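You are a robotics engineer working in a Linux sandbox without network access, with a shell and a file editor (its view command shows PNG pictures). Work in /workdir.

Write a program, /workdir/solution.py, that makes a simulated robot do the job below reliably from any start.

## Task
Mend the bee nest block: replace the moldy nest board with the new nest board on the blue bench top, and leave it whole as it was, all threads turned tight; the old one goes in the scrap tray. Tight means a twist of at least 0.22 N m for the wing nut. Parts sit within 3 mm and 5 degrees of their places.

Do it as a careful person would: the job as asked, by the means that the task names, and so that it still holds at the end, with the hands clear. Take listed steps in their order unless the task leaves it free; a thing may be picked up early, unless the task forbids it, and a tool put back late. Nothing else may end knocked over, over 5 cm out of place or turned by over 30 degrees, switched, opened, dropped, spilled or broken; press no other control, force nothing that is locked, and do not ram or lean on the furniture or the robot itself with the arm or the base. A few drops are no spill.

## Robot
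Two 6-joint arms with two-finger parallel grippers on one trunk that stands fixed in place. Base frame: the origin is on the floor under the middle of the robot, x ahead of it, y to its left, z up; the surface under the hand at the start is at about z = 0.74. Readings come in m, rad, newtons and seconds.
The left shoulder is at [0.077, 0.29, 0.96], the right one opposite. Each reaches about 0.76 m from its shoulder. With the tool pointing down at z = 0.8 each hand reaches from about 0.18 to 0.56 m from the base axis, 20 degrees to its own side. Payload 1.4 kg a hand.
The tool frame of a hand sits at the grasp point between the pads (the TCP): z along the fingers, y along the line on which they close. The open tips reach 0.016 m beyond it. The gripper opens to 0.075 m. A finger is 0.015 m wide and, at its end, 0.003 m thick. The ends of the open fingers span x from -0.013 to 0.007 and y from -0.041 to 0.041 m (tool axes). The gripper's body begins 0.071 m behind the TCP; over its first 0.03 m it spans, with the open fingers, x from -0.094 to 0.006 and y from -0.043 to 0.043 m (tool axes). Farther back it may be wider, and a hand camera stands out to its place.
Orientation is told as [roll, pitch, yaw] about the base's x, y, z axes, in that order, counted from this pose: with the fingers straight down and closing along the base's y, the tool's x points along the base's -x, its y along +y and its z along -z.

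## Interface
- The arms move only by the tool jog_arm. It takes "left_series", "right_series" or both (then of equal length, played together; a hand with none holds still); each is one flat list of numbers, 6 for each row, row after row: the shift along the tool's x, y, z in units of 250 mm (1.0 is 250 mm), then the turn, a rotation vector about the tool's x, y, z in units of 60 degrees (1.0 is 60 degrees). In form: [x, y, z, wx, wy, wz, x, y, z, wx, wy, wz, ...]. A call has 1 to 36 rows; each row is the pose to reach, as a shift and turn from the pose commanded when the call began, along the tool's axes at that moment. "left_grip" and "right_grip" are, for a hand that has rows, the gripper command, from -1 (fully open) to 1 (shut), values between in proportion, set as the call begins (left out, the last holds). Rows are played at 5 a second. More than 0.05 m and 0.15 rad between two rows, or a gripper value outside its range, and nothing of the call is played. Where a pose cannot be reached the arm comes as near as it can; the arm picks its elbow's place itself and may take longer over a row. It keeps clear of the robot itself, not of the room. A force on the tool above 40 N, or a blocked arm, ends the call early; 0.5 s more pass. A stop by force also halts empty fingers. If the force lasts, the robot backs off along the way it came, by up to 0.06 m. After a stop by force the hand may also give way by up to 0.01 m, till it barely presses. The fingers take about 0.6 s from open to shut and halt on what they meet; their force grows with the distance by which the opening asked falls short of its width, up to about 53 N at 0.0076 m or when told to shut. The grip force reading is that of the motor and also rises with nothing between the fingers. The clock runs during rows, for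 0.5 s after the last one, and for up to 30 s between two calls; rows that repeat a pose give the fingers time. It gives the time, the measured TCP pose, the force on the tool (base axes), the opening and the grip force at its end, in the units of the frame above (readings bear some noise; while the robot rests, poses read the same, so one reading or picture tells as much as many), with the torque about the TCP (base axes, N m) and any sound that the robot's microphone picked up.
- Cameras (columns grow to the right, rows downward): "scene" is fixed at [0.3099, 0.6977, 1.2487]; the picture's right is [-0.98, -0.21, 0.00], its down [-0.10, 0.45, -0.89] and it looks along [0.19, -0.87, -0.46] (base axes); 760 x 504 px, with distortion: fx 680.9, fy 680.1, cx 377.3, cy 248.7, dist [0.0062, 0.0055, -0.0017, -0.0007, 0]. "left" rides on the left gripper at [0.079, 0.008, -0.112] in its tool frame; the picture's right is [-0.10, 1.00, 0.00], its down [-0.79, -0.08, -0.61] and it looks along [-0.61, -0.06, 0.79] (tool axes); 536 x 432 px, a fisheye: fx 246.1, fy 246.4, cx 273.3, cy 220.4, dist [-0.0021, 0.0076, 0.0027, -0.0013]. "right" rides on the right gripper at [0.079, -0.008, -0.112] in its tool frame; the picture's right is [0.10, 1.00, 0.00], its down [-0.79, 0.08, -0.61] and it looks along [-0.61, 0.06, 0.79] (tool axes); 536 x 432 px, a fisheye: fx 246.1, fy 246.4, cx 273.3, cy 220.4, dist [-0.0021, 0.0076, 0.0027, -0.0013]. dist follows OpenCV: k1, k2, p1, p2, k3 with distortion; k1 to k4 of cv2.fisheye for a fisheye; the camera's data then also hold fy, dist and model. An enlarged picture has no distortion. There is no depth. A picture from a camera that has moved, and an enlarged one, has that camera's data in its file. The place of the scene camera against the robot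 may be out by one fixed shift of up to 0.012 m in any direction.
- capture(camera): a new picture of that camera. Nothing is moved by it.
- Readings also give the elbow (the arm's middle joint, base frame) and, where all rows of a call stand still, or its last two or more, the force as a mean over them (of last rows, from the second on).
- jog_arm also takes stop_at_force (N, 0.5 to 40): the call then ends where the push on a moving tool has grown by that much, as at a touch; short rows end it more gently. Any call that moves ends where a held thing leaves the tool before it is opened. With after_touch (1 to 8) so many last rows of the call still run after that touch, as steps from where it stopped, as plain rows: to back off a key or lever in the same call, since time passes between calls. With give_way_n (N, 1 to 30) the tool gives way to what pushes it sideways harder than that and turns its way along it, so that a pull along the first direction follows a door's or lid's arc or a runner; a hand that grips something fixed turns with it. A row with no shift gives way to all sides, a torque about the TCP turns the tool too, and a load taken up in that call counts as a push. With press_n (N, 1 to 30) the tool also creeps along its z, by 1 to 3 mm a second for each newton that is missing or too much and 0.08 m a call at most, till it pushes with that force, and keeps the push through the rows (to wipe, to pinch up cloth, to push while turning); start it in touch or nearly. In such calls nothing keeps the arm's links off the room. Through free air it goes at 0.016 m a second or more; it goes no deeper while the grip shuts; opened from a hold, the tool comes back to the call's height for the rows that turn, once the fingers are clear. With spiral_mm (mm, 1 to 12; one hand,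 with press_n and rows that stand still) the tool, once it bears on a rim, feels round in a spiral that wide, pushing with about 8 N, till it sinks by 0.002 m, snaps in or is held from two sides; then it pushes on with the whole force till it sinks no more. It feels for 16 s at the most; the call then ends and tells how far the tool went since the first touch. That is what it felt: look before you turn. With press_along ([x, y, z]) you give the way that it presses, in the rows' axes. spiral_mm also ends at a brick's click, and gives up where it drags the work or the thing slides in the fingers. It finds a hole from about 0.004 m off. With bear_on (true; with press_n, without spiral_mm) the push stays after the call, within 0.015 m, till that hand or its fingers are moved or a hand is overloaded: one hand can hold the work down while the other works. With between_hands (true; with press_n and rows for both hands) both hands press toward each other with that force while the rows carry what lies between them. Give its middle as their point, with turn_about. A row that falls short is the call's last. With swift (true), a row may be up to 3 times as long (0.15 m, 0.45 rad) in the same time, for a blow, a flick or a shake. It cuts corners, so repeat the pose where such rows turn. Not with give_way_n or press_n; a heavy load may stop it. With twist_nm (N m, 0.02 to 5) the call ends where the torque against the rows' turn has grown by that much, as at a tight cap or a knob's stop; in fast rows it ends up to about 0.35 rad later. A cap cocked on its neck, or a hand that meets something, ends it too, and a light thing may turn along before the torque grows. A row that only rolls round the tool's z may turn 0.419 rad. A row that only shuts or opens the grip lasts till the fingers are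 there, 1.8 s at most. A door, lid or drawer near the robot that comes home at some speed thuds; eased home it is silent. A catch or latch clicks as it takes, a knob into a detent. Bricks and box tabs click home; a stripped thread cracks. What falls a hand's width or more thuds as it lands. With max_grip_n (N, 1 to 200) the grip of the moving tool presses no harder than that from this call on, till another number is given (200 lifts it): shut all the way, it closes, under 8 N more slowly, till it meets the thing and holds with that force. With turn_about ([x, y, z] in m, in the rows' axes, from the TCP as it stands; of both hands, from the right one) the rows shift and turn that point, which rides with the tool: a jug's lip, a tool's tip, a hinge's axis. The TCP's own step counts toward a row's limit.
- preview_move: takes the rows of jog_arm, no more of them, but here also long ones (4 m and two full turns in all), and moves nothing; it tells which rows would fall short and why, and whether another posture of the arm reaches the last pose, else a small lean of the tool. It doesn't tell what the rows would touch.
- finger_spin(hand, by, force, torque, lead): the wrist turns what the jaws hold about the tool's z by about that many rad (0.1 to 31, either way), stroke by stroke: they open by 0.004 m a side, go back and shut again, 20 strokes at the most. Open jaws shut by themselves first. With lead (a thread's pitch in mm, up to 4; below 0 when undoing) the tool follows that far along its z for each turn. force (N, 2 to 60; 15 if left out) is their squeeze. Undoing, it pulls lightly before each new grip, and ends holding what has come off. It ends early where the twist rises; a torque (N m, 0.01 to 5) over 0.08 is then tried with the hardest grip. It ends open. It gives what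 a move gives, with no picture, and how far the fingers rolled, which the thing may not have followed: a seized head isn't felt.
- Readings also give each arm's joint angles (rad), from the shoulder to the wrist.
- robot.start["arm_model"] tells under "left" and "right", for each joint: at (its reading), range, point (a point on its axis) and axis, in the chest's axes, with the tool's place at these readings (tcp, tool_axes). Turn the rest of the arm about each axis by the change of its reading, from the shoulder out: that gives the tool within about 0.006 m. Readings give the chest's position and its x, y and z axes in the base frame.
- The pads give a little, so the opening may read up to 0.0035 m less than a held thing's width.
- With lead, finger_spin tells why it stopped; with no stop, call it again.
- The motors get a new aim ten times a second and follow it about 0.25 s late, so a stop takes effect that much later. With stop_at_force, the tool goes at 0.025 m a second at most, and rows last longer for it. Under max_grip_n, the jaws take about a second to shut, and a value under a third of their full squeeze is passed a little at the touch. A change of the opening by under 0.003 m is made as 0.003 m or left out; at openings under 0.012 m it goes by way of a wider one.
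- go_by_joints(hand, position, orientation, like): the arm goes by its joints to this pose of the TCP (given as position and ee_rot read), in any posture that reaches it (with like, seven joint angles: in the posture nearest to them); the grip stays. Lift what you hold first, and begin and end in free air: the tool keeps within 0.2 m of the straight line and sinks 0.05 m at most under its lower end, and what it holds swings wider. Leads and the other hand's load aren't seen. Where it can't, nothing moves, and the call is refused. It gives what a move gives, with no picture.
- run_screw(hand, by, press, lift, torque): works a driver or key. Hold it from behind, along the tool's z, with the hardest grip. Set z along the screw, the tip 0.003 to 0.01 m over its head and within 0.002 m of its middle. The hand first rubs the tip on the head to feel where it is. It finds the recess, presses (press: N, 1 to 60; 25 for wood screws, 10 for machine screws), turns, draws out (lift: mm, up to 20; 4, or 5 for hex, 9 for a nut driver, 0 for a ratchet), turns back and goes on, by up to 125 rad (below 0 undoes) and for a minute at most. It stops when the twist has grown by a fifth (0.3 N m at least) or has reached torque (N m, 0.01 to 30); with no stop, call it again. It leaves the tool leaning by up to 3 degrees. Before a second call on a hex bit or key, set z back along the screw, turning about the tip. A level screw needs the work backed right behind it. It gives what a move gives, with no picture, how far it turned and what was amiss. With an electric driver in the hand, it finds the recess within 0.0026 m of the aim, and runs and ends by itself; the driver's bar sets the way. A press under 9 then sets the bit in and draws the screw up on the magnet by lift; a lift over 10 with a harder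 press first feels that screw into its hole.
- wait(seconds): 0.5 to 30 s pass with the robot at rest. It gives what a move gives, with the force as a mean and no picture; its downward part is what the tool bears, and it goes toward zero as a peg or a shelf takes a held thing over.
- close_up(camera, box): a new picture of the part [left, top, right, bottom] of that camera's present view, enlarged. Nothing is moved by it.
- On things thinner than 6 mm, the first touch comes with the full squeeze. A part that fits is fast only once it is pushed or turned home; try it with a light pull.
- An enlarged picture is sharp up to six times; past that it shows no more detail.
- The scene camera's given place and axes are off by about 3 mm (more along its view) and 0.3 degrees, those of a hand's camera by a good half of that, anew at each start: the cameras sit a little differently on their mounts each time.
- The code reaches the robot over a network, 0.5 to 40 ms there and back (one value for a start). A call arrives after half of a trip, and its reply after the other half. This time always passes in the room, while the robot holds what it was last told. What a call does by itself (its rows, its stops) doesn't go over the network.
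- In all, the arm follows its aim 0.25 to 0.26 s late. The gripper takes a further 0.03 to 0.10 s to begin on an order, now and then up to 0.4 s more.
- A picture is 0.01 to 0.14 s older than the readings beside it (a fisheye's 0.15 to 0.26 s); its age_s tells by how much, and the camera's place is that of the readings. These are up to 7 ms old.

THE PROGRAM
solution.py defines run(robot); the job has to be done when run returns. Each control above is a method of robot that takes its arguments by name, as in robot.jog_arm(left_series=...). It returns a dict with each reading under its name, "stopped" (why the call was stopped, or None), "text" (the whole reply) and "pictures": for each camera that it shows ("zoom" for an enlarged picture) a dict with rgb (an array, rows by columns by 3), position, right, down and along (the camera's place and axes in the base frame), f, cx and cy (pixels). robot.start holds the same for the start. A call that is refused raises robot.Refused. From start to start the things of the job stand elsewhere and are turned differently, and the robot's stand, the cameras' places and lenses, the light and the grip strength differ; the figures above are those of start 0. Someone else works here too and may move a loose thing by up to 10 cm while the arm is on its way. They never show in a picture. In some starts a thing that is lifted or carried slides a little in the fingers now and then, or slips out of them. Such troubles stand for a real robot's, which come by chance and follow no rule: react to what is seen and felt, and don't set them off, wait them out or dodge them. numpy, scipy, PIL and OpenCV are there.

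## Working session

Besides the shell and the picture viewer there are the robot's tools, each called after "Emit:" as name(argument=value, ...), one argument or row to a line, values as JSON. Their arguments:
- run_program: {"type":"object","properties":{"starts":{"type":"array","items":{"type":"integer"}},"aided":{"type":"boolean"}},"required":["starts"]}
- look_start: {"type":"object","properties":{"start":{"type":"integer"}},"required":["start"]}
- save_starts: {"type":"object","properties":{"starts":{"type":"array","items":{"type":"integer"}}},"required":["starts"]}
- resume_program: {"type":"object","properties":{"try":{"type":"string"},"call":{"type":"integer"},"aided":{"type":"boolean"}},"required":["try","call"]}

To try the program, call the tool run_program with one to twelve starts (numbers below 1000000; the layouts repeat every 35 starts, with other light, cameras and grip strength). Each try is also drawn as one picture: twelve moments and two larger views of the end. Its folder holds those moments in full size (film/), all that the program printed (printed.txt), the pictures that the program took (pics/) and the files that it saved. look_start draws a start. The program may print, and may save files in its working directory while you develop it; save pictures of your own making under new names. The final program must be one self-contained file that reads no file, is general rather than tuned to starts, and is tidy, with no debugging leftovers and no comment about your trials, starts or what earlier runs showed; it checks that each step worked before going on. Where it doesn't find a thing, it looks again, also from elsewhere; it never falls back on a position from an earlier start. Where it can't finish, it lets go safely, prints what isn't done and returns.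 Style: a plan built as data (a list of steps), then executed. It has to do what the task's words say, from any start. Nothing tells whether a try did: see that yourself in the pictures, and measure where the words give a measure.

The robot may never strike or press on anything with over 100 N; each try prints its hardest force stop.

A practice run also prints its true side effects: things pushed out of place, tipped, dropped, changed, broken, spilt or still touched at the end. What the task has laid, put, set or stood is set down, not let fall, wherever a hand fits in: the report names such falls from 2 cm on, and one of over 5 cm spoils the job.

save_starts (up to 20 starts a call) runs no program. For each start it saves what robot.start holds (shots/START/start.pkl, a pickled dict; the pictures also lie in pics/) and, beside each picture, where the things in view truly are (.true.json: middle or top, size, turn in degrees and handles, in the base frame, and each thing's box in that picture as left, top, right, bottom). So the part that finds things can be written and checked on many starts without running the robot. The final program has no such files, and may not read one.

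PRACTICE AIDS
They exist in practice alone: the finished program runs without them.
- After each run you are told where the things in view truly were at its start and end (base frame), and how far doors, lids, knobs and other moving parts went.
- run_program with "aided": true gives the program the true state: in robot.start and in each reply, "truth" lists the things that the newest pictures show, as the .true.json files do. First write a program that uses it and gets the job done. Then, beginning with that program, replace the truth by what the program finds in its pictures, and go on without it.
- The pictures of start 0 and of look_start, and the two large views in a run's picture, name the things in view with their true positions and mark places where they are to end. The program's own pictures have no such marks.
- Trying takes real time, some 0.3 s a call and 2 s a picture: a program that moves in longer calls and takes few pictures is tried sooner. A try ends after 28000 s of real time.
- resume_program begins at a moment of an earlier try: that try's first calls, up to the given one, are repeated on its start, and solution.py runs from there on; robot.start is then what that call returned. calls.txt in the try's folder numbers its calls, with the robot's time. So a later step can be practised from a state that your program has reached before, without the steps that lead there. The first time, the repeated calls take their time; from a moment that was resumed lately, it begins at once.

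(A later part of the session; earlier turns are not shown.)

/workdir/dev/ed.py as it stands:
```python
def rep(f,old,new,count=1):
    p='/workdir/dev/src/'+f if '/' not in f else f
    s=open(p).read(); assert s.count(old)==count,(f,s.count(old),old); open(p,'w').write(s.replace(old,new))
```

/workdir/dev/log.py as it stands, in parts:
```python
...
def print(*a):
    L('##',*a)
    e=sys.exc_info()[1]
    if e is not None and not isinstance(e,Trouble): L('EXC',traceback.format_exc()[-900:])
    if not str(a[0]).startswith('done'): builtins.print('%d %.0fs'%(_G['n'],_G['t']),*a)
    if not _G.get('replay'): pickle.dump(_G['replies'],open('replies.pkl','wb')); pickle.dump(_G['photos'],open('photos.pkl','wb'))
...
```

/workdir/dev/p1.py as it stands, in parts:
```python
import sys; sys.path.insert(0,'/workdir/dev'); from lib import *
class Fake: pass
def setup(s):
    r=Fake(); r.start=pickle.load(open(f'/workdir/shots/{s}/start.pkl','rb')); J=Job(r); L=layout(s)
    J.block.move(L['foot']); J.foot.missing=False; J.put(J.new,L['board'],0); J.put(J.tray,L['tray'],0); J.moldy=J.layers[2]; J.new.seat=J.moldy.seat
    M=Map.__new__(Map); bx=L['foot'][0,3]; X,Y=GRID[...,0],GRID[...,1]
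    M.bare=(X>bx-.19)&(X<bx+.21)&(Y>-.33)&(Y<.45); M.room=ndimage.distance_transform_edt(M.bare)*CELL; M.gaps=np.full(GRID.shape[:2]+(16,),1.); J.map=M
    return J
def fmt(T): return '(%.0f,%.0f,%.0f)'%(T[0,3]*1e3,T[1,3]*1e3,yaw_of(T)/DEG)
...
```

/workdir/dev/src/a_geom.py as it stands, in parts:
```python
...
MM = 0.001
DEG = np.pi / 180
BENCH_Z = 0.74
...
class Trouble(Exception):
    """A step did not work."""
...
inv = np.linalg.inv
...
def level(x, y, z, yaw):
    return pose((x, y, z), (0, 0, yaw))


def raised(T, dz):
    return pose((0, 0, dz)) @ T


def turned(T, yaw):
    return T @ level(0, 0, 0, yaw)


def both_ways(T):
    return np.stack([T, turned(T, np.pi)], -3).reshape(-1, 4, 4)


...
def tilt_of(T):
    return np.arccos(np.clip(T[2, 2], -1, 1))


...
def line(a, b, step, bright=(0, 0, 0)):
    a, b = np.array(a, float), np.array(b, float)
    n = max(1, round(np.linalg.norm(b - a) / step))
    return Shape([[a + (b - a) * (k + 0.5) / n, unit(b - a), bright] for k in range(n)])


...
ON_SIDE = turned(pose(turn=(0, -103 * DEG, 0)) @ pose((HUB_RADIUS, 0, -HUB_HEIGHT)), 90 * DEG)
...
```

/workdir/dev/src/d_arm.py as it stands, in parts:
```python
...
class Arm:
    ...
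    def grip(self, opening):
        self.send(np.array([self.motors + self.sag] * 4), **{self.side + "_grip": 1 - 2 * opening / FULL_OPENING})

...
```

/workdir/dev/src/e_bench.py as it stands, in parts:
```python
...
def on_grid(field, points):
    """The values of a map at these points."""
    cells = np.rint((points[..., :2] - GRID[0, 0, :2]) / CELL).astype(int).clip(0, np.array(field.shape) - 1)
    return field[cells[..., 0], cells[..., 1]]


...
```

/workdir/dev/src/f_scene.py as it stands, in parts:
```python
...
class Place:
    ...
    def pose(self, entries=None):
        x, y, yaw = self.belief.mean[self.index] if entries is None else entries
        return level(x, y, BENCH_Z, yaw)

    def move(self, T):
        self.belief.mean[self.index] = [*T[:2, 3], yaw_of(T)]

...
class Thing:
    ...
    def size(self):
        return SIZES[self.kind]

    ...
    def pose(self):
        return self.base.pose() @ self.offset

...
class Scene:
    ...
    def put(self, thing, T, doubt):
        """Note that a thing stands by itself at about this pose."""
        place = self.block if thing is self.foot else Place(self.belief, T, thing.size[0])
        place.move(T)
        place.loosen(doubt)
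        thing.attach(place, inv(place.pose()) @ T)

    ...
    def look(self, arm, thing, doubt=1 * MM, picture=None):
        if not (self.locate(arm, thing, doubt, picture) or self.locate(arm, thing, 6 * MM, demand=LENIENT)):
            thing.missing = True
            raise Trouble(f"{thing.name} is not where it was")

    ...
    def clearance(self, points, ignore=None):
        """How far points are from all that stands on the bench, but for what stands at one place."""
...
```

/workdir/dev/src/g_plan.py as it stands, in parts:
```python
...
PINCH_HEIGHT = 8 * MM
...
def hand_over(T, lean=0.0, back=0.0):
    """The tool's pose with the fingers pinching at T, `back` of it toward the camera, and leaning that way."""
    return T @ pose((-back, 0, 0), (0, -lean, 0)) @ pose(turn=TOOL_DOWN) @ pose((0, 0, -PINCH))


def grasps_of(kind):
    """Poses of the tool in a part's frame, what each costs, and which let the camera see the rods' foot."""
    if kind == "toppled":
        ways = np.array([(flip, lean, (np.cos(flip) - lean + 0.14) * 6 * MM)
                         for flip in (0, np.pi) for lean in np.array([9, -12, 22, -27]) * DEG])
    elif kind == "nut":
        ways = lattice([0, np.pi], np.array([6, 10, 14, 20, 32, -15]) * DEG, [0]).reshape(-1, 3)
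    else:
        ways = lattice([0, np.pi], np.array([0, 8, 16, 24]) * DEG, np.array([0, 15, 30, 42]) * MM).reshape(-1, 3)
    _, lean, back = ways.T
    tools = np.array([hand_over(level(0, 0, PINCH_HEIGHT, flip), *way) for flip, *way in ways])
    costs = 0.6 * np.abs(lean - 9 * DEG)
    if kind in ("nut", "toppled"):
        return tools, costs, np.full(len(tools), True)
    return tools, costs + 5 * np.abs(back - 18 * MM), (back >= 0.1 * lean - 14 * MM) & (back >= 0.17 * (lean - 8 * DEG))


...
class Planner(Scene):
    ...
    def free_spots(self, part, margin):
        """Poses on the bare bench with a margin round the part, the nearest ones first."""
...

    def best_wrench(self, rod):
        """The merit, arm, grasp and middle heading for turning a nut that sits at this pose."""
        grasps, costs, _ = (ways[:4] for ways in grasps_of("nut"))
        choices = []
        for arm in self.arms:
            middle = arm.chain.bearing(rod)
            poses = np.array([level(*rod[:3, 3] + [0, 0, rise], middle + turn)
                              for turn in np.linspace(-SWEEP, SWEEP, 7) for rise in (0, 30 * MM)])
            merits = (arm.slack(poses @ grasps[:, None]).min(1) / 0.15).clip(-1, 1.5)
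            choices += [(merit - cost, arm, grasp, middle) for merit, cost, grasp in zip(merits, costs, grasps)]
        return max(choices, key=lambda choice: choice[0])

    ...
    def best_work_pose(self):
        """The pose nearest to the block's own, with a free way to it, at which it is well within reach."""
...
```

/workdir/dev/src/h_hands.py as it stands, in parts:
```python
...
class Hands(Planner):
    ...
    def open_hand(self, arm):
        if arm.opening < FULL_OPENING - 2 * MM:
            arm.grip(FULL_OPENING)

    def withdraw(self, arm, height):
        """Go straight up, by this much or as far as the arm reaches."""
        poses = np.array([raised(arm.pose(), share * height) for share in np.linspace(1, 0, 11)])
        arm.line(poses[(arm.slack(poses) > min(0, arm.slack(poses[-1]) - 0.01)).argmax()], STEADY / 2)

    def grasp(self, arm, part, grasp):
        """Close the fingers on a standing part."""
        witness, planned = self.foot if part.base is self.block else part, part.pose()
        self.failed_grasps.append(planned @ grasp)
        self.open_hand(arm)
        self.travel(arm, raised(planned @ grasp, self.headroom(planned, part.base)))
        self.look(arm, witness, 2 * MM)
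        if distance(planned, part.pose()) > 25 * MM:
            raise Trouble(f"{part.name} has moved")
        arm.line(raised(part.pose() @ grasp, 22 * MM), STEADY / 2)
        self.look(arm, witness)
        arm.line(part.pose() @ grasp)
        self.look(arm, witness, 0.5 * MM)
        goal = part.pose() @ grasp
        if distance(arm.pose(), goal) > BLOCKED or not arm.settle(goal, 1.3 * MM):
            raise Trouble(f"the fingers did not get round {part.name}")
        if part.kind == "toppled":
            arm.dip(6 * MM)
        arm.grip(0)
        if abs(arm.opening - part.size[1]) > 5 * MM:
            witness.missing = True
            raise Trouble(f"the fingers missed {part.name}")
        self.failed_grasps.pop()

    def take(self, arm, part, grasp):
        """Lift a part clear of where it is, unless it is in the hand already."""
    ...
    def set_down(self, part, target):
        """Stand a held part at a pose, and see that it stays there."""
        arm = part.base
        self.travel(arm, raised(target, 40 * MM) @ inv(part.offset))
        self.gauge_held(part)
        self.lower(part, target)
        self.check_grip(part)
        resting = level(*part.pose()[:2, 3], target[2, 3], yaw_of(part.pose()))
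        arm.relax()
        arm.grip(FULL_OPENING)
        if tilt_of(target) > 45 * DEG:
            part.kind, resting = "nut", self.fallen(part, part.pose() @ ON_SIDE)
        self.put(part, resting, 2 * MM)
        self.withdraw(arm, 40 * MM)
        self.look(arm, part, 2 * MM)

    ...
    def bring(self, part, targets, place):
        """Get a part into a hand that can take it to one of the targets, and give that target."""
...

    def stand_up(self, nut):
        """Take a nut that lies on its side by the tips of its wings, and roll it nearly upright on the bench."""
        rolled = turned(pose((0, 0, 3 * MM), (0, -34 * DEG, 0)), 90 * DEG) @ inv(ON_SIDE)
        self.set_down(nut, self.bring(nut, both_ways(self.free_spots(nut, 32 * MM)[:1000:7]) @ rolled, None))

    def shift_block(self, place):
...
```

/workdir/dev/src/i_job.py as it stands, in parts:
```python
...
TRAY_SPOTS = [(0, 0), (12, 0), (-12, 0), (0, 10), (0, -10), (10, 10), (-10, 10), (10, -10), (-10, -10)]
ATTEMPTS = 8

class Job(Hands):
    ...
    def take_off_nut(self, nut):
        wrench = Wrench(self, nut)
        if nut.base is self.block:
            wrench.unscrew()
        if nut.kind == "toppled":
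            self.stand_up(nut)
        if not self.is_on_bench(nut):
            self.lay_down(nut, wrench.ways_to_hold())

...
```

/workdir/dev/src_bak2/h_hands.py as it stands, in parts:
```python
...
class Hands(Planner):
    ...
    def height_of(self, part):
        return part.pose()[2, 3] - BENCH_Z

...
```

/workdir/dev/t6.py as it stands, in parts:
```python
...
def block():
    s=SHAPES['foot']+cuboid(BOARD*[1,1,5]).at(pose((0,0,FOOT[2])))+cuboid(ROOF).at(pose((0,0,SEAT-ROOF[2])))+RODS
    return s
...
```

```bash
cd /workdir/runs; awk '$1>=143 && $1<=320' 020_start1/log.txt | grep -v "fit wing\|fit the block\|spot? the block\|learn s.*tilt 0\|lose\|travel l (2[69]" | cut -c1-150 | awk '/line l/{ if(!w) next } /transfer.*(t153|t15[0-9]).*t69/{w=1} /##/{w=0} {print}' | head -100
```

```text
 143  251.3   travel l (499.4 218.4 799.1 | -79.9 t170.7) err [-0.6 -0.1  0.1 -1.5 -2.4 -0.2]
 143  251.3 ## trying to pick up again: wing nut 1 is not in the fingers
 156  256.8  spot? wing nut 1 left False  
 167  267.5    learn s 1 (520.1 222.3 740.0 | 177.8 t0.0) TRUE d[ 7.9  7.7 -0.5] yaw -2 tilt 90 
 167  267.5  spot? wing nut 1 left True (520.1 222.3 740.0 | 177.8 t0.0) TRUE d[ 7.9  7.7 -0.5] yaw -2 tilt 90
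 167  267.5  transfer wing nut 1 -1.00 left grasp (-4.2 0.0 19.9 | -0.0 t171.0) (509.6 220.0 746.8 | 0.0 t69.0)
 167  267.5  spot wing nut 1 0.19 left grasp (-4.2 0.0 19.9 | -0.0 t171.0) (500.0 300.0 740.0 | 100.0 t0.0)
 168  286.6   travel l (525.4 222.5 801.1 | 178.1 t170.5) err [ 1.1  0.3  1.2  0.9 -8.4  5.1]
 169  286.6    learn s 1 (519.4 221.3 740.0 | 177.5 t0.0) TRUE d[ 8.6  8.7 -0.5] yaw -2 tilt 90 
 171  288.5    learn s 2 (519.7 221.0 740.0 | 177.5 t0.0) TRUE d[ 8.3  9.  -0.5] yaw -1 tilt 90 
 173  290.6    learn s 1 (519.5 220.9 740.0 | 177.4 t0.0) TRUE d[ 8.5  9.1 -0.5] yaw -1 tilt 90 
 176  295.3     dip 6.0 went [-2.2  0.5 -3.   1.9  8.1 -0.2]
 177  296.7     grip 0 -> 32.2 F 56.1 moved [ 0.2  0.6  0.1  3.1 -0.9  0.6]
 178  298.8   held wing nut 1 moved [ 0.  0.  0.  0.  0. -0.] w 32.2 (518.7 221.4 772.8 | 177.4 t0.2) TRUE d[ 8.3  7.6 -0.3] yaw -2 tilt 90
 179  302.4   travel l (500.2 297.1 796.9 | 100.2 t171.4) err [-0.3  0.1 -0.4  0.6  4.6  3.5]
 179  302.4   held wing nut 1 moved [ 0.  0.  0.  0.  0. -0.] w 32.2 (499.6 300.1 779.6 | 100.2 t0.3) TRUE d[ 5.4  4.9 -0.1] yaw -2 tilt 90
 185  311.4     grip 75 -> 74.6 F 0.0 moved [-0.5  0.1  0.   0.3  2.3  0. ]
 187  313.6    learn s 1 (498.3 300.1 740.0 | 99.1 t0.0) TRUE d[ 6.7  4.9 -0.5] yaw -1 tilt 90 
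 187  313.6  transfer wing nut 1 0.45 left grasp (-7.8 0.0 18.7 | -0.0 t153.0) (538.2 209.7 746.8 | 80.0 t69.0)
 188  316.1   travel l (500.3 291.3 799.5 | 99.1 t153.6) err [ 0.8 -1.2  0.8 -8.4 -9.6 -3.5]
 189  316.1    learn s 0 (498.4 299.7 740.0 | 98.1 t0.0) TRUE d[ 6.6  5.3 -0.5] yaw -0 tilt 90 
 190  318.0     line l go [ -0.7   0.6 -18.6] err [-0.4 -0.2 -0.1 -2.5 -0.8  1.3]
 191  318.0    learn s 0 (498.4 299.6 740.0 | 98.5 t0.0) TRUE d[ 6.6  5.4 -0.5] yaw -1 tilt 90 
 192  320.1     line l go [  0.4   0.1 -21.8] err [ 0.7 -0.6  0.6 -0.8 -1.6  0.1]
 193  320.1    learn s 1 (498.1 299.5 740.0 | 98.3 t0.0) TRUE d[ 6.9  5.5 -0.5] yaw -0 tilt 90 
 194  321.7     dip 6.0 went [ 0.2 -0.1 -0.9  1.2  3.3 -0.1]
 195  323.1     grip 0 -> 1.7 F 55.5 moved [ 1.3  1.8  6.9 15.7 -5.8 -0.7]
 195  323.1 ## trying to pick up again: the fingers missed wing nut 1
 197  325.4     grip 75 -> 74.9 F 0.1 moved [ 0.8 -0.2  1.  -0.1 -1.7 -0.1]
 208  330.3  spot? wing nut 1 left False  
 219  341.7  spot? wing nut 1 left True (501.3 316.7 740.0 | 99.3 t0.0) TRUE d[ 3.7  5.3 -0.5] yaw 1 tilt 0
 219  341.7 ## done: pick up again
 219  341.7 RESULT (501.3 316.7 740.0 | 99.3 t0.0) TRUE d[ 3.7  5.3 -0.5] yaw 1 tilt 0
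 219  341.7  spot wing nut 1 0.99 left grasp (-2.1 0.0 19.8 | 180.0 t170.0) (500.0 320.0 740.0 | 20.0 t0.0)
 220  352.9   travel l (503.5 316.3 799.6 | -80.7 t169.8) err [ 1.9  1.7 -0.3  3.5 -2.8  0.2]
 227  359.8     grip 0 -> 11.8 F 55.6 moved [-0.7  0.  -0.3 -0.2  2.1  0.2]
 229  362.0   held wing nut 1 moved [  1.1  -0.4  -0.2  -5.1 -16.8   3.5] w 11.8 (498.8 316.9 773.8 | 99.1 t1.0) TRUE d[5.2 5.3 0.7] yaw 1 tilt 0
 230  365.9   travel l (494.1 327.1 804.3 | -156.2 t154.1) err [-0.6  0.4 -0.2  3.   4.   4.8]
 231  367.2     grip 75 -> 74.6 F 0.1 moved [-0.6  0.1 -0.3  0.4  1.4 -2.7]
 232  369.3 DROPPED (498.3 320.6 817.0 | 20.1 t24.7) [('wing nut', array([371.,  37., 862.]), -23.0, 0), ('wing nut', array([513., 306., 746.]), 8.0, 
 232  369.3 ## done: drop
 232  369.3  spot wing nut 1 1.00 left grasp (-2.7 0.3 18.6 | 179.7 t171.0) (500.0 320.0 740.0 | 20.0 t0.0)
 233  372.2   travel l (497.4 318.7 799.2 | -160.5 t170.7) err [ 0.  -0.6  0.6  4.5 -3.5 -2.7]
 233  372.2 ## trying to pick up again: wing nut 1 is not in the fingers
 246  377.7  spot? wing nut 1 left False  
 257  389.4  spot? wing nut 1 left False  
 268  398.4    learn s 2 (506.5 299.1 740.0 | 94.4 t0.0) TRUE d[ 6.5  6.9 -0.5] yaw 4 tilt 90 
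 268  398.4  spot? wing nut 1 left True (506.5 299.1 740.0 | 94.4 t0.0) TRUE d[ 6.5  6.9 -0.5] yaw 4 tilt 90
 268  398.4  transfer wing nut 1 0.71 left grasp (-7.8 0.0 18.7 | -0.0 t153.0) (501.8 329.7 746.8 | 100.0 t69.0)
 269  410.6   travel l (510.1 290.6 798.2 | 94.6 t153.2) err [  3.   -0.7  -0.5  -2.6 -10.3  -1.9]
 270  410.6    learn s 1 (505.5 299.6 740.0 | 97.5 t0.0) TRUE d[ 7.5  6.4 -0.5] yaw 0 tilt 90 
 271  412.5     line l go [ -3.6   1.4 -17.4] err [-0.8  0.9  0.5  0.7  0.8  3.7]
 272  412.5    learn s 1 (505.4 299.4 740.0 | 98.0 t0.0) TRUE d[ 7.6  6.6 -0.5] yaw 0 tilt 90 
 273  414.6     line l go [  0.8  -1.1 -22.4] err [-0.9 -0.1  0.8  0.8  2.1  0.1]
 274  414.6    learn s 1 (505.1 299.4 740.0 | 98.1 t0.0) TRUE d[ 7.9  6.6 -0.5] yaw -0 tilt 90 
 275  416.3     dip 6.0 went [ 0.2  0.  -1.1  1.   0.6 -0.1]
 276  417.7     grip 0 -> 11.5 F 55.7 moved [ 2.3  2.4  8.6 21.  -5.7 -4.4]
 276  417.7 ## trying to pick up again: the fingers missed wing nut 1
 278  420.0     grip 75 -> 74.9 F 0.0 moved [-0.   0.  -0.   0.1  0.   0. ]
 286  424.9    learn s 1 (501.7 346.1 740.0 | -71.2 t0.0) TRUE d[ 5.3  3.9 -0.5] yaw 2 tilt 90 
 286  424.9  spot? wing nut 1 left True (501.7 346.1 740.0 | -71.2 t0.0) TRUE d[ 5.3  3.9 -0.5] yaw 2 tilt 90
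 286  424.9  transfer wing nut 1 1.00 left grasp (-7.8 0.0 18.7 | -0.0 t153.0) (510.4 340.0 746.8 | 180.0 t69.0)
 287  435.5   travel l (498.8 353.9 797.9 | -71.1 t153.2) err [-0.5  0.5 -0.8  3.7  0.7  2.4]
 289  435.5    learn s 2 (503.6 343.5 740.0 | -71.1 t0.0) TRUE d[ 3.4  6.5 -0.5] yaw 2 tilt 90 
 290  437.5     line l go [  2.   -3.3 -17.8] err [-0.9 -1.1 -0.1  0.5  5.2 -0.2]
 291  437.5    learn s 1 (503.9 343.8 740.0 | -71.3 t0.0) TRUE d[ 3.1  6.2 -0.5] yaw 2 tilt 90 
 292  439.6     line l go [  1.1   1.5 -22.1] err [-0.6  0.3  0.1  0.5  2.6  2.9]
 293  439.6    learn s 1 (503.8 343.7 740.0 | -71.4 t0.0) TRUE d[ 3.2  6.3 -0.5] yaw 2 tilt 90 
 294  441.3     dip 6.0 went [-0.7 -0.3 -1.7 -1.8  3.5 -0. ]
 295  442.6     grip 0 -> 31.9 F 56.2 moved [ 0.6  0.2  0.4  0.9 -2.9 -0. ]
 296  444.8     line l go [ 0.  0. 35.] err [-0.1  0.1 -0.7 -0.7  1.8  0.2]
 296  444.8   held wing nut 1 moved [ 0.  0.  0. -0. -0.  0.] w 31.9 (503.3 343.7 774.3 | -71.4 t0.1) TRUE d[ 5.7  5.3 -0.8] yaw -1 tilt 91
 297  449.8   travel l (496.0 340.5 800.2 | -180.0 t138.2) err [-0.8  0.5 -0.8  5.2  4.4 -1.6]
 297  449.8   held wing nut 1 moved [ 0.  0.  0. -0. -0.  0.] w 31.9 (509.6 340.5 786.0 | 179.1 t68.7) TRUE d[ 3.5  5.5 -1.4] yaw 16 tilt 22
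 298  451.5     line l go [  0.8  -0.5 -17.2] err [-2.2 -0.7 -2.3 -1.8 15.4 -2.7]
 299  453.1     line l go [  2.2   0.7 -13.7] err [-2.  -0.2 -1.6  0.4 10.2  0.9]
 300  455.0     line l go [ 2.   0.2 -8.4] err [-0.9 -0.7  6.  -0.8 -1.2 -1.3]
 302  457.3     grip 75 -> 74.6 F 0.1 moved [ 0.   0.2  0.   0.5 -0.1  0.4]
 303  459.4     line l go [ 0.  0. 40.] err [ 0.9  0.1  0.6  0.5 -5.9 -0.1]
 304  459.4 ## done: pick up again
 304  459.4 RESULT (498.9 339.4 740.0 | -77.0 t0.0) TRUE d[ 3.1  5.6 -0.5] yaw 2 tilt 0
 304  459.4  spot wing nut 1 0.99 left grasp (-2.1 0.0 19.8 | 180.0 t170.0) (500.0 340.0 740.0 | 0.0 t0.0)
 305  464.0   travel l (500.4 341.4 801.2 | 102.8 t170.0) err [ 2.   0.   1.4  0.6 -2.8 -3.2]
 312  469.6     grip 0 -> 11.8 F 56.1 moved [ 0.4 -0.  -0.1  0.1 -1.7 -0.1]
 315  471.8   held wing nut 1 moved [-0.7 -0.4  1.  -0.8 -1.5 -0. ] w 11.8 (496.9 339.6 774.5 | -75.5 t0.2) TRUE d[ 5.1  5.4 -0. ] yaw 0 tilt 0
 316  475.5   travel l (489.3 339.9 792.8 | -179.9 t145.4) err [-0.6 -0.3 -0.2 -2.5  6.  -1.5]
 317  476.9     grip 75 -> 74.9 F 0.0 moved [-0.5  0.6 -0.1  2.2 -2.1  2.9]
 318  479.0 DROPPED (499.7 340.3 807.1 | 0.1 t25.1) [('wing nut', array([371.,  37., 862.]), -23.0, 0), ('wing nut', array([504., 346., 749.]), -7.0, 
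 318  479.0 ## done: drop
 318  479.0  spot wing nut 1 1.00 left grasp (-2.0 0.3 19.5 | -180.0 t170.0) (500.0 340.0 740.0 | 0.0 t0.0)
 319  481.9   travel l (497.6 340.2 800.0 | 180.0 t169.8) err [-0.3 -0.1  0.5  1.8 -3.1 -0.9]
 319  481.9 ## trying to pick up again: wing nut 1 is not in the fingers
```

```bash
cd /workdir/dev; python3 - <<'E'
from ed import rep
rep('g_plan.py',"np.array([9, -12, 22, -27])","np.array([9, -15, 22])")
rep('h_hands.py',"turned(pose((0, 0, 3 * MM), (0, -34 * DEG, 0)), 90 * DEG)","turned(pose((0, 0, 3.5 * MM), (0, -43 * DEG, 0)), 90 * DEG)")
rep('g_plan.py',"""    def best_wrench(self, rod):""","""    def ease(self, nut, poses, place):
        \"\"\"How well a nut could be taken at each of these poses.\"\"\"
        grasps, costs, _ = grasps_of(nut.kind)
        return (self.merit(poses, grasps, place) - costs[:, None]).max((0, 1))

    def best_drag(self, nut):
        \"\"\"The arm, grasp and end pose for drawing a nut along the bench, pinched from any side.\"\"\"
        grasps = np.array([hand_over(level(0, 0, PINCH_HEIGHT, yaw * DEG), lean * DEG)
                           for lean in (9, -15, 22, -27, 36) for yaw in range(0, 360, 20)])
        shifts = np.array([level(0, 0, 0, way * DEG)[:3, 0] * far * MM for far in (40, 70) for way in range(0, 360, 30)])
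        ways = np.array([[pose(shift * share) @ nut.pose() for share in (0.4, 0.7, 1)] for shift in shifts])
        room = np.minimum(self.clearance(ways[..., :3, 3] + [0, 0, 8 * MM], nut.base),
                          on_grid(self.map.room, ways[..., :3, 3]))
        ends = ways[:, -1]
        worth = self.ease(nut, ends, nut.base) + 10 * room[:, -1].clip(None, 0.1) - 9 * (room.min(1) < 15 * MM)
        merit = self.merit(np.array([nut.pose(), *ends]), grasps, nut.base)
        merit = np.minimum(merit[..., :1], merit[..., 1:]) + 0.2 * grasps[:, None, 2, 2] ** 2
        a, g, e = np.unravel_index((merit + 0.5 * worth).argmax(), merit.shape)
        if merit[a, g, e] < -0.3 or worth[e] < -2:
            raise Trouble(f"no hand can get at {nut.name}")
        return self.arms[a], grasps[g], ends[e]

    def best_wrench(self, rod):""")
rep('h_hands.py',"""    def grasp(self, arm, part, grasp):
        \"\"\"Close the fingers on a standing part.\"\"\"
""","""    def close_on(self, arm, part, grasp):
        \"\"\"Bring the fingers round a standing part and shut them.\"\"\"
""")
rep('h_hands.py',"""        arm.grip(0)
        if abs(arm.opening - part.size[1]) > 5 * MM:
            witness.missing = True
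""","""        arm.grip(0)

    def grasp(self, arm, part, grasp):
        self.close_on(arm, part, grasp)
        if abs(arm.opening - part.size[1]) > 5 * MM:
            (self.foot if part.base is self.block else part).missing = True
""")
rep('h_hands.py',"""    def stand_up(self, nut):
        \"\"\"Take a nut that lies on its side by the tips of its wings, and roll it nearly upright on the bench.\"\"\"
        rolled = turned(pose((0, 0, 3.5 * MM), (0, -43 * DEG, 0)), 90 * DEG) @ inv(ON_SIDE)
        self.set_down(nut, self.bring(nut, both_ways(self.free_spots(nut, 32 * MM)[:1000:7]) @ rolled, None))
""","""    def drag_clear(self, nut):
        \"\"\"Draw a nut that lies in a tight spot along the bench, to where there is room.\"\"\"
        arm, grasp, end = self.best_drag(nut)
        self.close_on(arm, nut, grasp)
        arm.line(raised(end @ grasp, 2 * MM))
        self.put(nut, end, 5 * MM)
        self.open_hand(arm)
        self.withdraw(arm, 60 * MM)
        self.look(arm, nut, 5 * MM)

    def stand_up(self, nut):
        \"\"\"See that a loose nut stands upright and within reach.

        One that lies on its side is taken by the tips of its wings and rolled until it tips onto its foot.
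        \"\"\"
        if nut.base not in self.arms and self.height_of(nut) < 2 * MM and self.ease(nut, nut.pose()[None], nut.base) < 0.2:
            self.drag_clear(nut)
        if nut.kind == "toppled":
            rolled = turned(pose((0, 0, 3.5 * MM), (0, -43 * DEG, 0)), 90 * DEG) @ inv(ON_SIDE)
            self.set_down(nut, self.bring(nut, both_ways(self.free_spots(nut, 45 * MM)[:1000:7]) @ rolled, None))
""")
rep('i_job.py',"""        if nut.kind == "toppled":
            self.stand_up(nut)
""","""        self.stand_up(nut)
""",2)
rep('h_hands.py',"tilt_of(target) > 45 * DEG","tilt_of(target) > 30 * DEG")
rep('i_job.py',"ATTEMPTS = 8","ATTEMPTS = 12")
E
cat > a.py <<'E'
import sys; sys.path.insert(0,'/workdir/dev')
from p1 import *
rng=np.random.default_rng(0)
for s in (0,7,11,4,14):
    J=setup(s); J.block.move(J.best_work_pose()); n=J.nuts[0]; out=''
    for k in range(12):
        while True:
            T=level(*J.block.pose()[:2,3]+rng.uniform(-.15,.15,2),BENCH_Z,rng.uniform(0,6.28)); n.base=None
            if J.clearance(T[None,:3,3]+[0,0,.005]).min()>.012: break
        n.kind='toppled'; J.put(n,T,0); t=time.time(); e=J.ease(n,T[None],n.base)[0]; o='ease %.2f'%e
        if e<.2:
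            try:
                a,g,E=J.best_drag(n); o+=' drag %s m%.2f t%.0f to %s ease %.2f'%(a.side[0],J.merit(T[None],g[None],n.base)[J.arms.index(a),0,0],180-tilt_of(g)/DEG,fmt(E),J.ease(n,E[None],n.base)[0])
            except Trouble: o+=' NONE'
            n.base=None
            print(s,fmt(T),'gap %.0f'%(J.clearance(T[None,:3,3]+[0,0,.005]).min()*1e3),o,'t%.1f'%(time.time()-t),flush=True)
E
python3 a.py
```

```text
0 (496,-34,15) gap 20 ease -1.00 drag r m-0.25 t15 to (516,-69,15) ease 0.08 t0.7
0 (586,130,1) gap 33 ease -1.00 drag l m0.11 t15 to (546,130,1) ease -0.27 t0.7
0 (562,-105,-97) gap 22 ease -0.03 drag r m0.31 t22 to (542,-70,-97) ease 0.50 t0.7
0 (599,91,-126) gap 53 ease -1.00 drag l m0.10 t22 to (579,125,-126) ease -1.00 t0.5
0 (512,2,49) gap 16 ease -1.00 NONE t0.6
0 (451,152,-24) gap 13 ease -1.00 drag l m0.17 t36 to (390,187,-24) ease 0.86 t0.7
7 (356,-120,162) gap 20 ease -1.00 drag r m0.04 t36 to (356,-160,162) ease 0.39 t0.8
7 (494,-96,19) gap 67 ease 0.16 drag r m1.00 t15 to (514,-130,19) ease 1.00 t0.6
7 (287,24,-26) gap 72 ease -0.87 drag l m1.00 t9 to (307,58,-26) ease 0.30 t0.8
7 (502,-21,84) gap 37 ease -1.00 drag r m0.14 t15 to (537,-82,84) ease 0.86 t0.7
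11 (264,101,6) gap 99 ease -0.50 drag l m1.00 t9 to (264,141,6) ease 0.20 t0.7
11 (482,39,-26) gap 15 ease -1.00 drag r m0.05 t27 to (482,-31,-26) ease -1.00 t0.7
11 (275,137,24) gap 70 ease 0.10 drag l m1.00 t9 to (295,103,24) ease 0.39 t0.7
11 (341,61,-161) gap 18 ease -1.00 drag r m0.22 t27 to (341,101,-161) ease -0.17 t0.9
11 (498,53,104) gap 21 ease -0.52 drag r m-0.00 t27 to (498,-17,104) ease 0.75 t0.7
11 (379,130,-135) gap 20 ease -1.00 drag l m0.06 t15 to (309,130,-135) ease 1.00 t0.7
11 (543,-4,-161) gap 89 ease -0.63 drag r m1.00 t22 to (508,-65,-161) ease 1.00 t0.6
11 (377,158,15) gap 36 ease -0.71 drag l m0.80 t36 to (412,219,15) ease 1.00 t0.7
11 (502,10,-61) gap 47 ease -1.00 drag r m0.58 t15 to (502,-60,-61) ease 0.75 t0.6
11 (258,-5,28) gap 59 ease -1.00 drag r m0.93 t15 to (278,29,28) ease -0.35 t0.8
11 (451,-33,-107) gap 24 ease -1.00 drag r m0.05 t27 to (511,-68,-107) ease 1.00 t0.7
4 (273,-101,155) gap 47 ease -0.97 drag r m0.29 t9 to (273,-141,155) ease 0.20 t0.7
4 (402,78,-81) gap 36 ease -0.09 drag l m1.00 t15 to (341,113,-81) ease 1.00 t0.7
4 (519,-62,124) gap 47 ease -0.48 drag r m0.80 t15 to (519,-132,124) ease 0.86 t0.7
4 (519,29,-120) gap 43 ease -1.00 drag l m1.00 t15 to (519,69,-120) ease 0.86 t0.7
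4 (374,58,-158) gap 39 ease -0.21 drag l m1.00 t36 to (313,93,-158) ease 1.00 t0.8
4 (429,-157,-171) gap 16 ease -0.42 drag r m0.06 t15 to (489,-192,-171) ease 1.00 t0.8
4 (412,-188,-7) gap 20 ease -0.19 drag r m0.49 t15 to (452,-188,-7) ease 0.71 t0.7
4 (426,-213,-82) gap 48 ease -0.40 drag r m0.30 t22 to (496,-213,-82) ease 1.00 t0.7
14 (618,112,115) gap 61 ease -1.00 drag l m-0.35 t36 to (618,42,115) ease -1.00 t0.5
14 (381,137,70) gap 57 ease 0.11 drag l m0.96 t15 to (381,177,70) ease 1.00 t0.8
14 (378,51,23) gap 17 ease -0.59 drag r m0.67 t27 to (358,86,23) ease 0.73 t0.8
14 (543,-39,142) gap 71 ease -1.00 drag r m0.94 t22 to (523,-73,142) ease 0.31 t0.6
14 (587,77,-32) gap 51 ease -1.00 NONE t0.6
14 (555,210,46) gap 53 ease -1.00 drag l m0.64 t36 to (494,245,46) ease 0.77 t0.6
14 (527,30,-104) gap 22 ease -1.00 drag r m-0.26 t27 to (527,-40,-104) ease -0.64 t0.6
14 (567,82,-4) gap 32 ease -1.00 NONE t0.5
```

```bash
cd /workdir/dev && ls src && wc -l src/* && cat mk.py && cat x5.py && cat p1.py
```

```text
a_geom.py
b_vision.py
c_chain.py
d_arm.py
e_bench.py
f_scene.py
g_plan.py
h_hands.py
i_job.py
  271 src/a_geom.py
  140 src/b_vision.py
   74 src/c_chain.py
  272 src/d_arm.py
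  111 src/e_bench.py
  316 src/f_scene.py
  208 src/g_plan.py
  383 src/h_hands.py
  247 src/i_job.py
 2022 total
#!/usr/bin/env python3
# mk.py [extra files...] -> solution.py
import glob,sys
s=''.join(open(f).read() for f in sorted(glob.glob('/workdir/dev/src/*.py')))
for f in sys.argv[1:]: s+='\n'+open(f).read()
compile(s,'solution.py','exec'); open('/workdir/solution.py','w').write(s); print(len(s.splitlines()),'lines')
# ---- practice only: let a nut fall and see the program pick it up again
def _drop(job, part, rng, height, tilt):
    _, arm, grasp, spot = job.best_spot(part)
    job.take(arm, part, grasp)
    T = raised(spot, height) @ pose(turn=tilt) @ inv(part.offset)
    bad = lambda T: arm.slack(T) < 0 or job.clearance(carry(T, hand_points(FULL_OPENING))).min() < .015
    if bad(T): T = raised(spot, height) @ pose(turn=-np.array(tilt)) @ inv(part.offset)
    if bad(T): T = raised(spot, height) @ inv(part.offset)
    job.travel(arm, T); _G['dropped']=1
    arm.grip(FULL_OPENING)
    arm.line(raised(arm.pose(), 30 * MM))
    L('DROPPED', _fmt(part.pose()), [(t['name'], np.round(np.array(t['centre']) * 1e3), t['yaw'], t['tilt']) for t in _G['truth'] if 'wing nut' in t['name'] and 'centre' in t])
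def _run(robot):
    job = Job(robot); rng = np.random.default_rng(int(robot.start['left_position'][0] * 1e6))
    if not execute(job, first_steps(job)): return
    nut = job.nuts[0]
    if execute(job, repair_steps(job)[:2]):
        for k in range(4):
            tilt = [(25 * DEG, 0, 0), (-25 * DEG, 0, 0), (0, 25 * DEG, 0), (25 * DEG, 15 * DEG, 0)][k]
            if not execute(job, [('drop', _drop, job, nut, rng, rng.uniform(30, 70) * MM, tilt)]): break
            if not execute(job, [('pick up again', job.take_off_nut, nut)]): break
            L('RESULT', _fmt(nut.pose()), _true(nut))
    execute(job, last_steps(job))
import sys; sys.path.insert(0,'/workdir/dev'); from lib import *
class Fake: pass
def setup(s):
    r=Fake(); r.start=pickle.load(open(f'/workdir/shots/{s}/start.pkl','rb')); J=Job(r); L=layout(s)
    J.block.move(L['foot']); J.foot.missing=False; J.put(J.new,L['board'],0); J.put(J.tray,L['tray'],0); J.moldy=J.layers[2]; J.new.seat=J.moldy.seat
    M=Map.__new__(Map); bx=L['foot'][0,3]; X,Y=GRID[...,0],GRID[...,1]
    M.bare=(X>bx-.19)&(X<bx+.21)&(Y>-.33)&(Y<.45); M.room=ndimage.distance_transform_edt(M.bare)*CELL; M.gaps=np.full(GRID.shape[:2]+(16,),1.); J.map=M
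    return J
def fmt(T): return '(%.0f,%.0f,%.0f)'%(T[0,3]*1e3,T[1,3]*1e3,yaw_of(T)/DEG)
if __name__=='__main__':
  for s in map(int,sys.argv[1:]):
    J=setup(s); t=time.time(); o=f'{s} {fmt(J.block.pose())} wm %.2f'%J.work_merit(J.block.pose())
    W=J.best_work_pose(); o+=' ->%s %.2f'%(((W-J.block.pose())[:2,3]*1e3).round(),J.work_merit(W)); J.block.move(W); o+=' t%.1f'%(time.time()-t)
    try:
      for n in J.nuts:
        w=Wrench(J,n); n.attach(w.arm,inv(w.grasp)); w.arm.motors=w.arm.chain.inverse(w.tool(QUARTER,.03)); m,a,g,T=J.best_spot(n,w.ways_to_hold()); J.put(n,T,0); o+=' | n %s%.2f %s'%(w.arm.side[0],m,fmt(T))
      o+=' t%.1f'%(time.time()-t)
      top=None
      for l in J.layers[:2:-1]:
        if top is None: m,a,g,T=J.best_spot(l,J.ways_onward(l,(J.block.pose()@l.seat)[None],J.block)); o+=' | pile %s'%fmt(T)
        else: u=raised(top.pose(),top.size[2]); m,a,g,T=J.best_transfer(l,np.array([u,turned(u,np.pi)]),top.base)
        o+=' %s%.2f'%(a.side[0],m); J.put(l,T,0); top=l
      o+=' t%.1f'%(time.time()-t)
      spots=np.array([level(x * MM, 0, TRAY_FLOOR, (yaw + flip) * DEG) for flip in (0, 180) for x, yaw in ((0, 0), (12, 0), (-12, 0), (0, 10), (0, -10), (10, 10), (-10, 10),(10, -10), (-10, -10))])
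      def bring(p,ts,pl):
        m,a,g,T=J.best_transfer(p,ts,pl); o='%s%.2f'%(a.side[0] if a else '-',m)
        if m<.25:
            d,a,g,S=J.best_spot(p,J.ways_onward(p,ts,pl)); o+=' via %s%.2f %s'%(a.side[0],d,fmt(S))
            if d>m+.1: J.put(p,S,0); m,a,g,T=J.best_transfer(p,ts,pl); o+=' %s%.2f'%(a.side[0],m)
        return T,o
      T,x=bring(J.moldy,J.tray.pose()@spots,J.tray.base); o+=' | tray '+x; J.put(J.moldy,T,0)
      for l in [J.new]+J.layers[3:]:
        seat=J.block.pose()@l.seat; T,x=bring(l,np.array([seat,turned(seat,np.pi)] if l is J.new else [seat]),J.block); o+=' | '+x; l.attach(J.block,l.seat)
      for n in J.nuts:
        w=Wrench(J,n); o+=' | fetch %.2f'%J.merit(n.pose()[None],w.ways_to_hold()[0],n.base)[J.arms.index(w.arm),:,0].max(); n.attach(J.block,n.seat)
    except Trouble as e: o+=' !! %s'%e
    print(o,'t%.1f'%(time.time()-t),flush=True)
```

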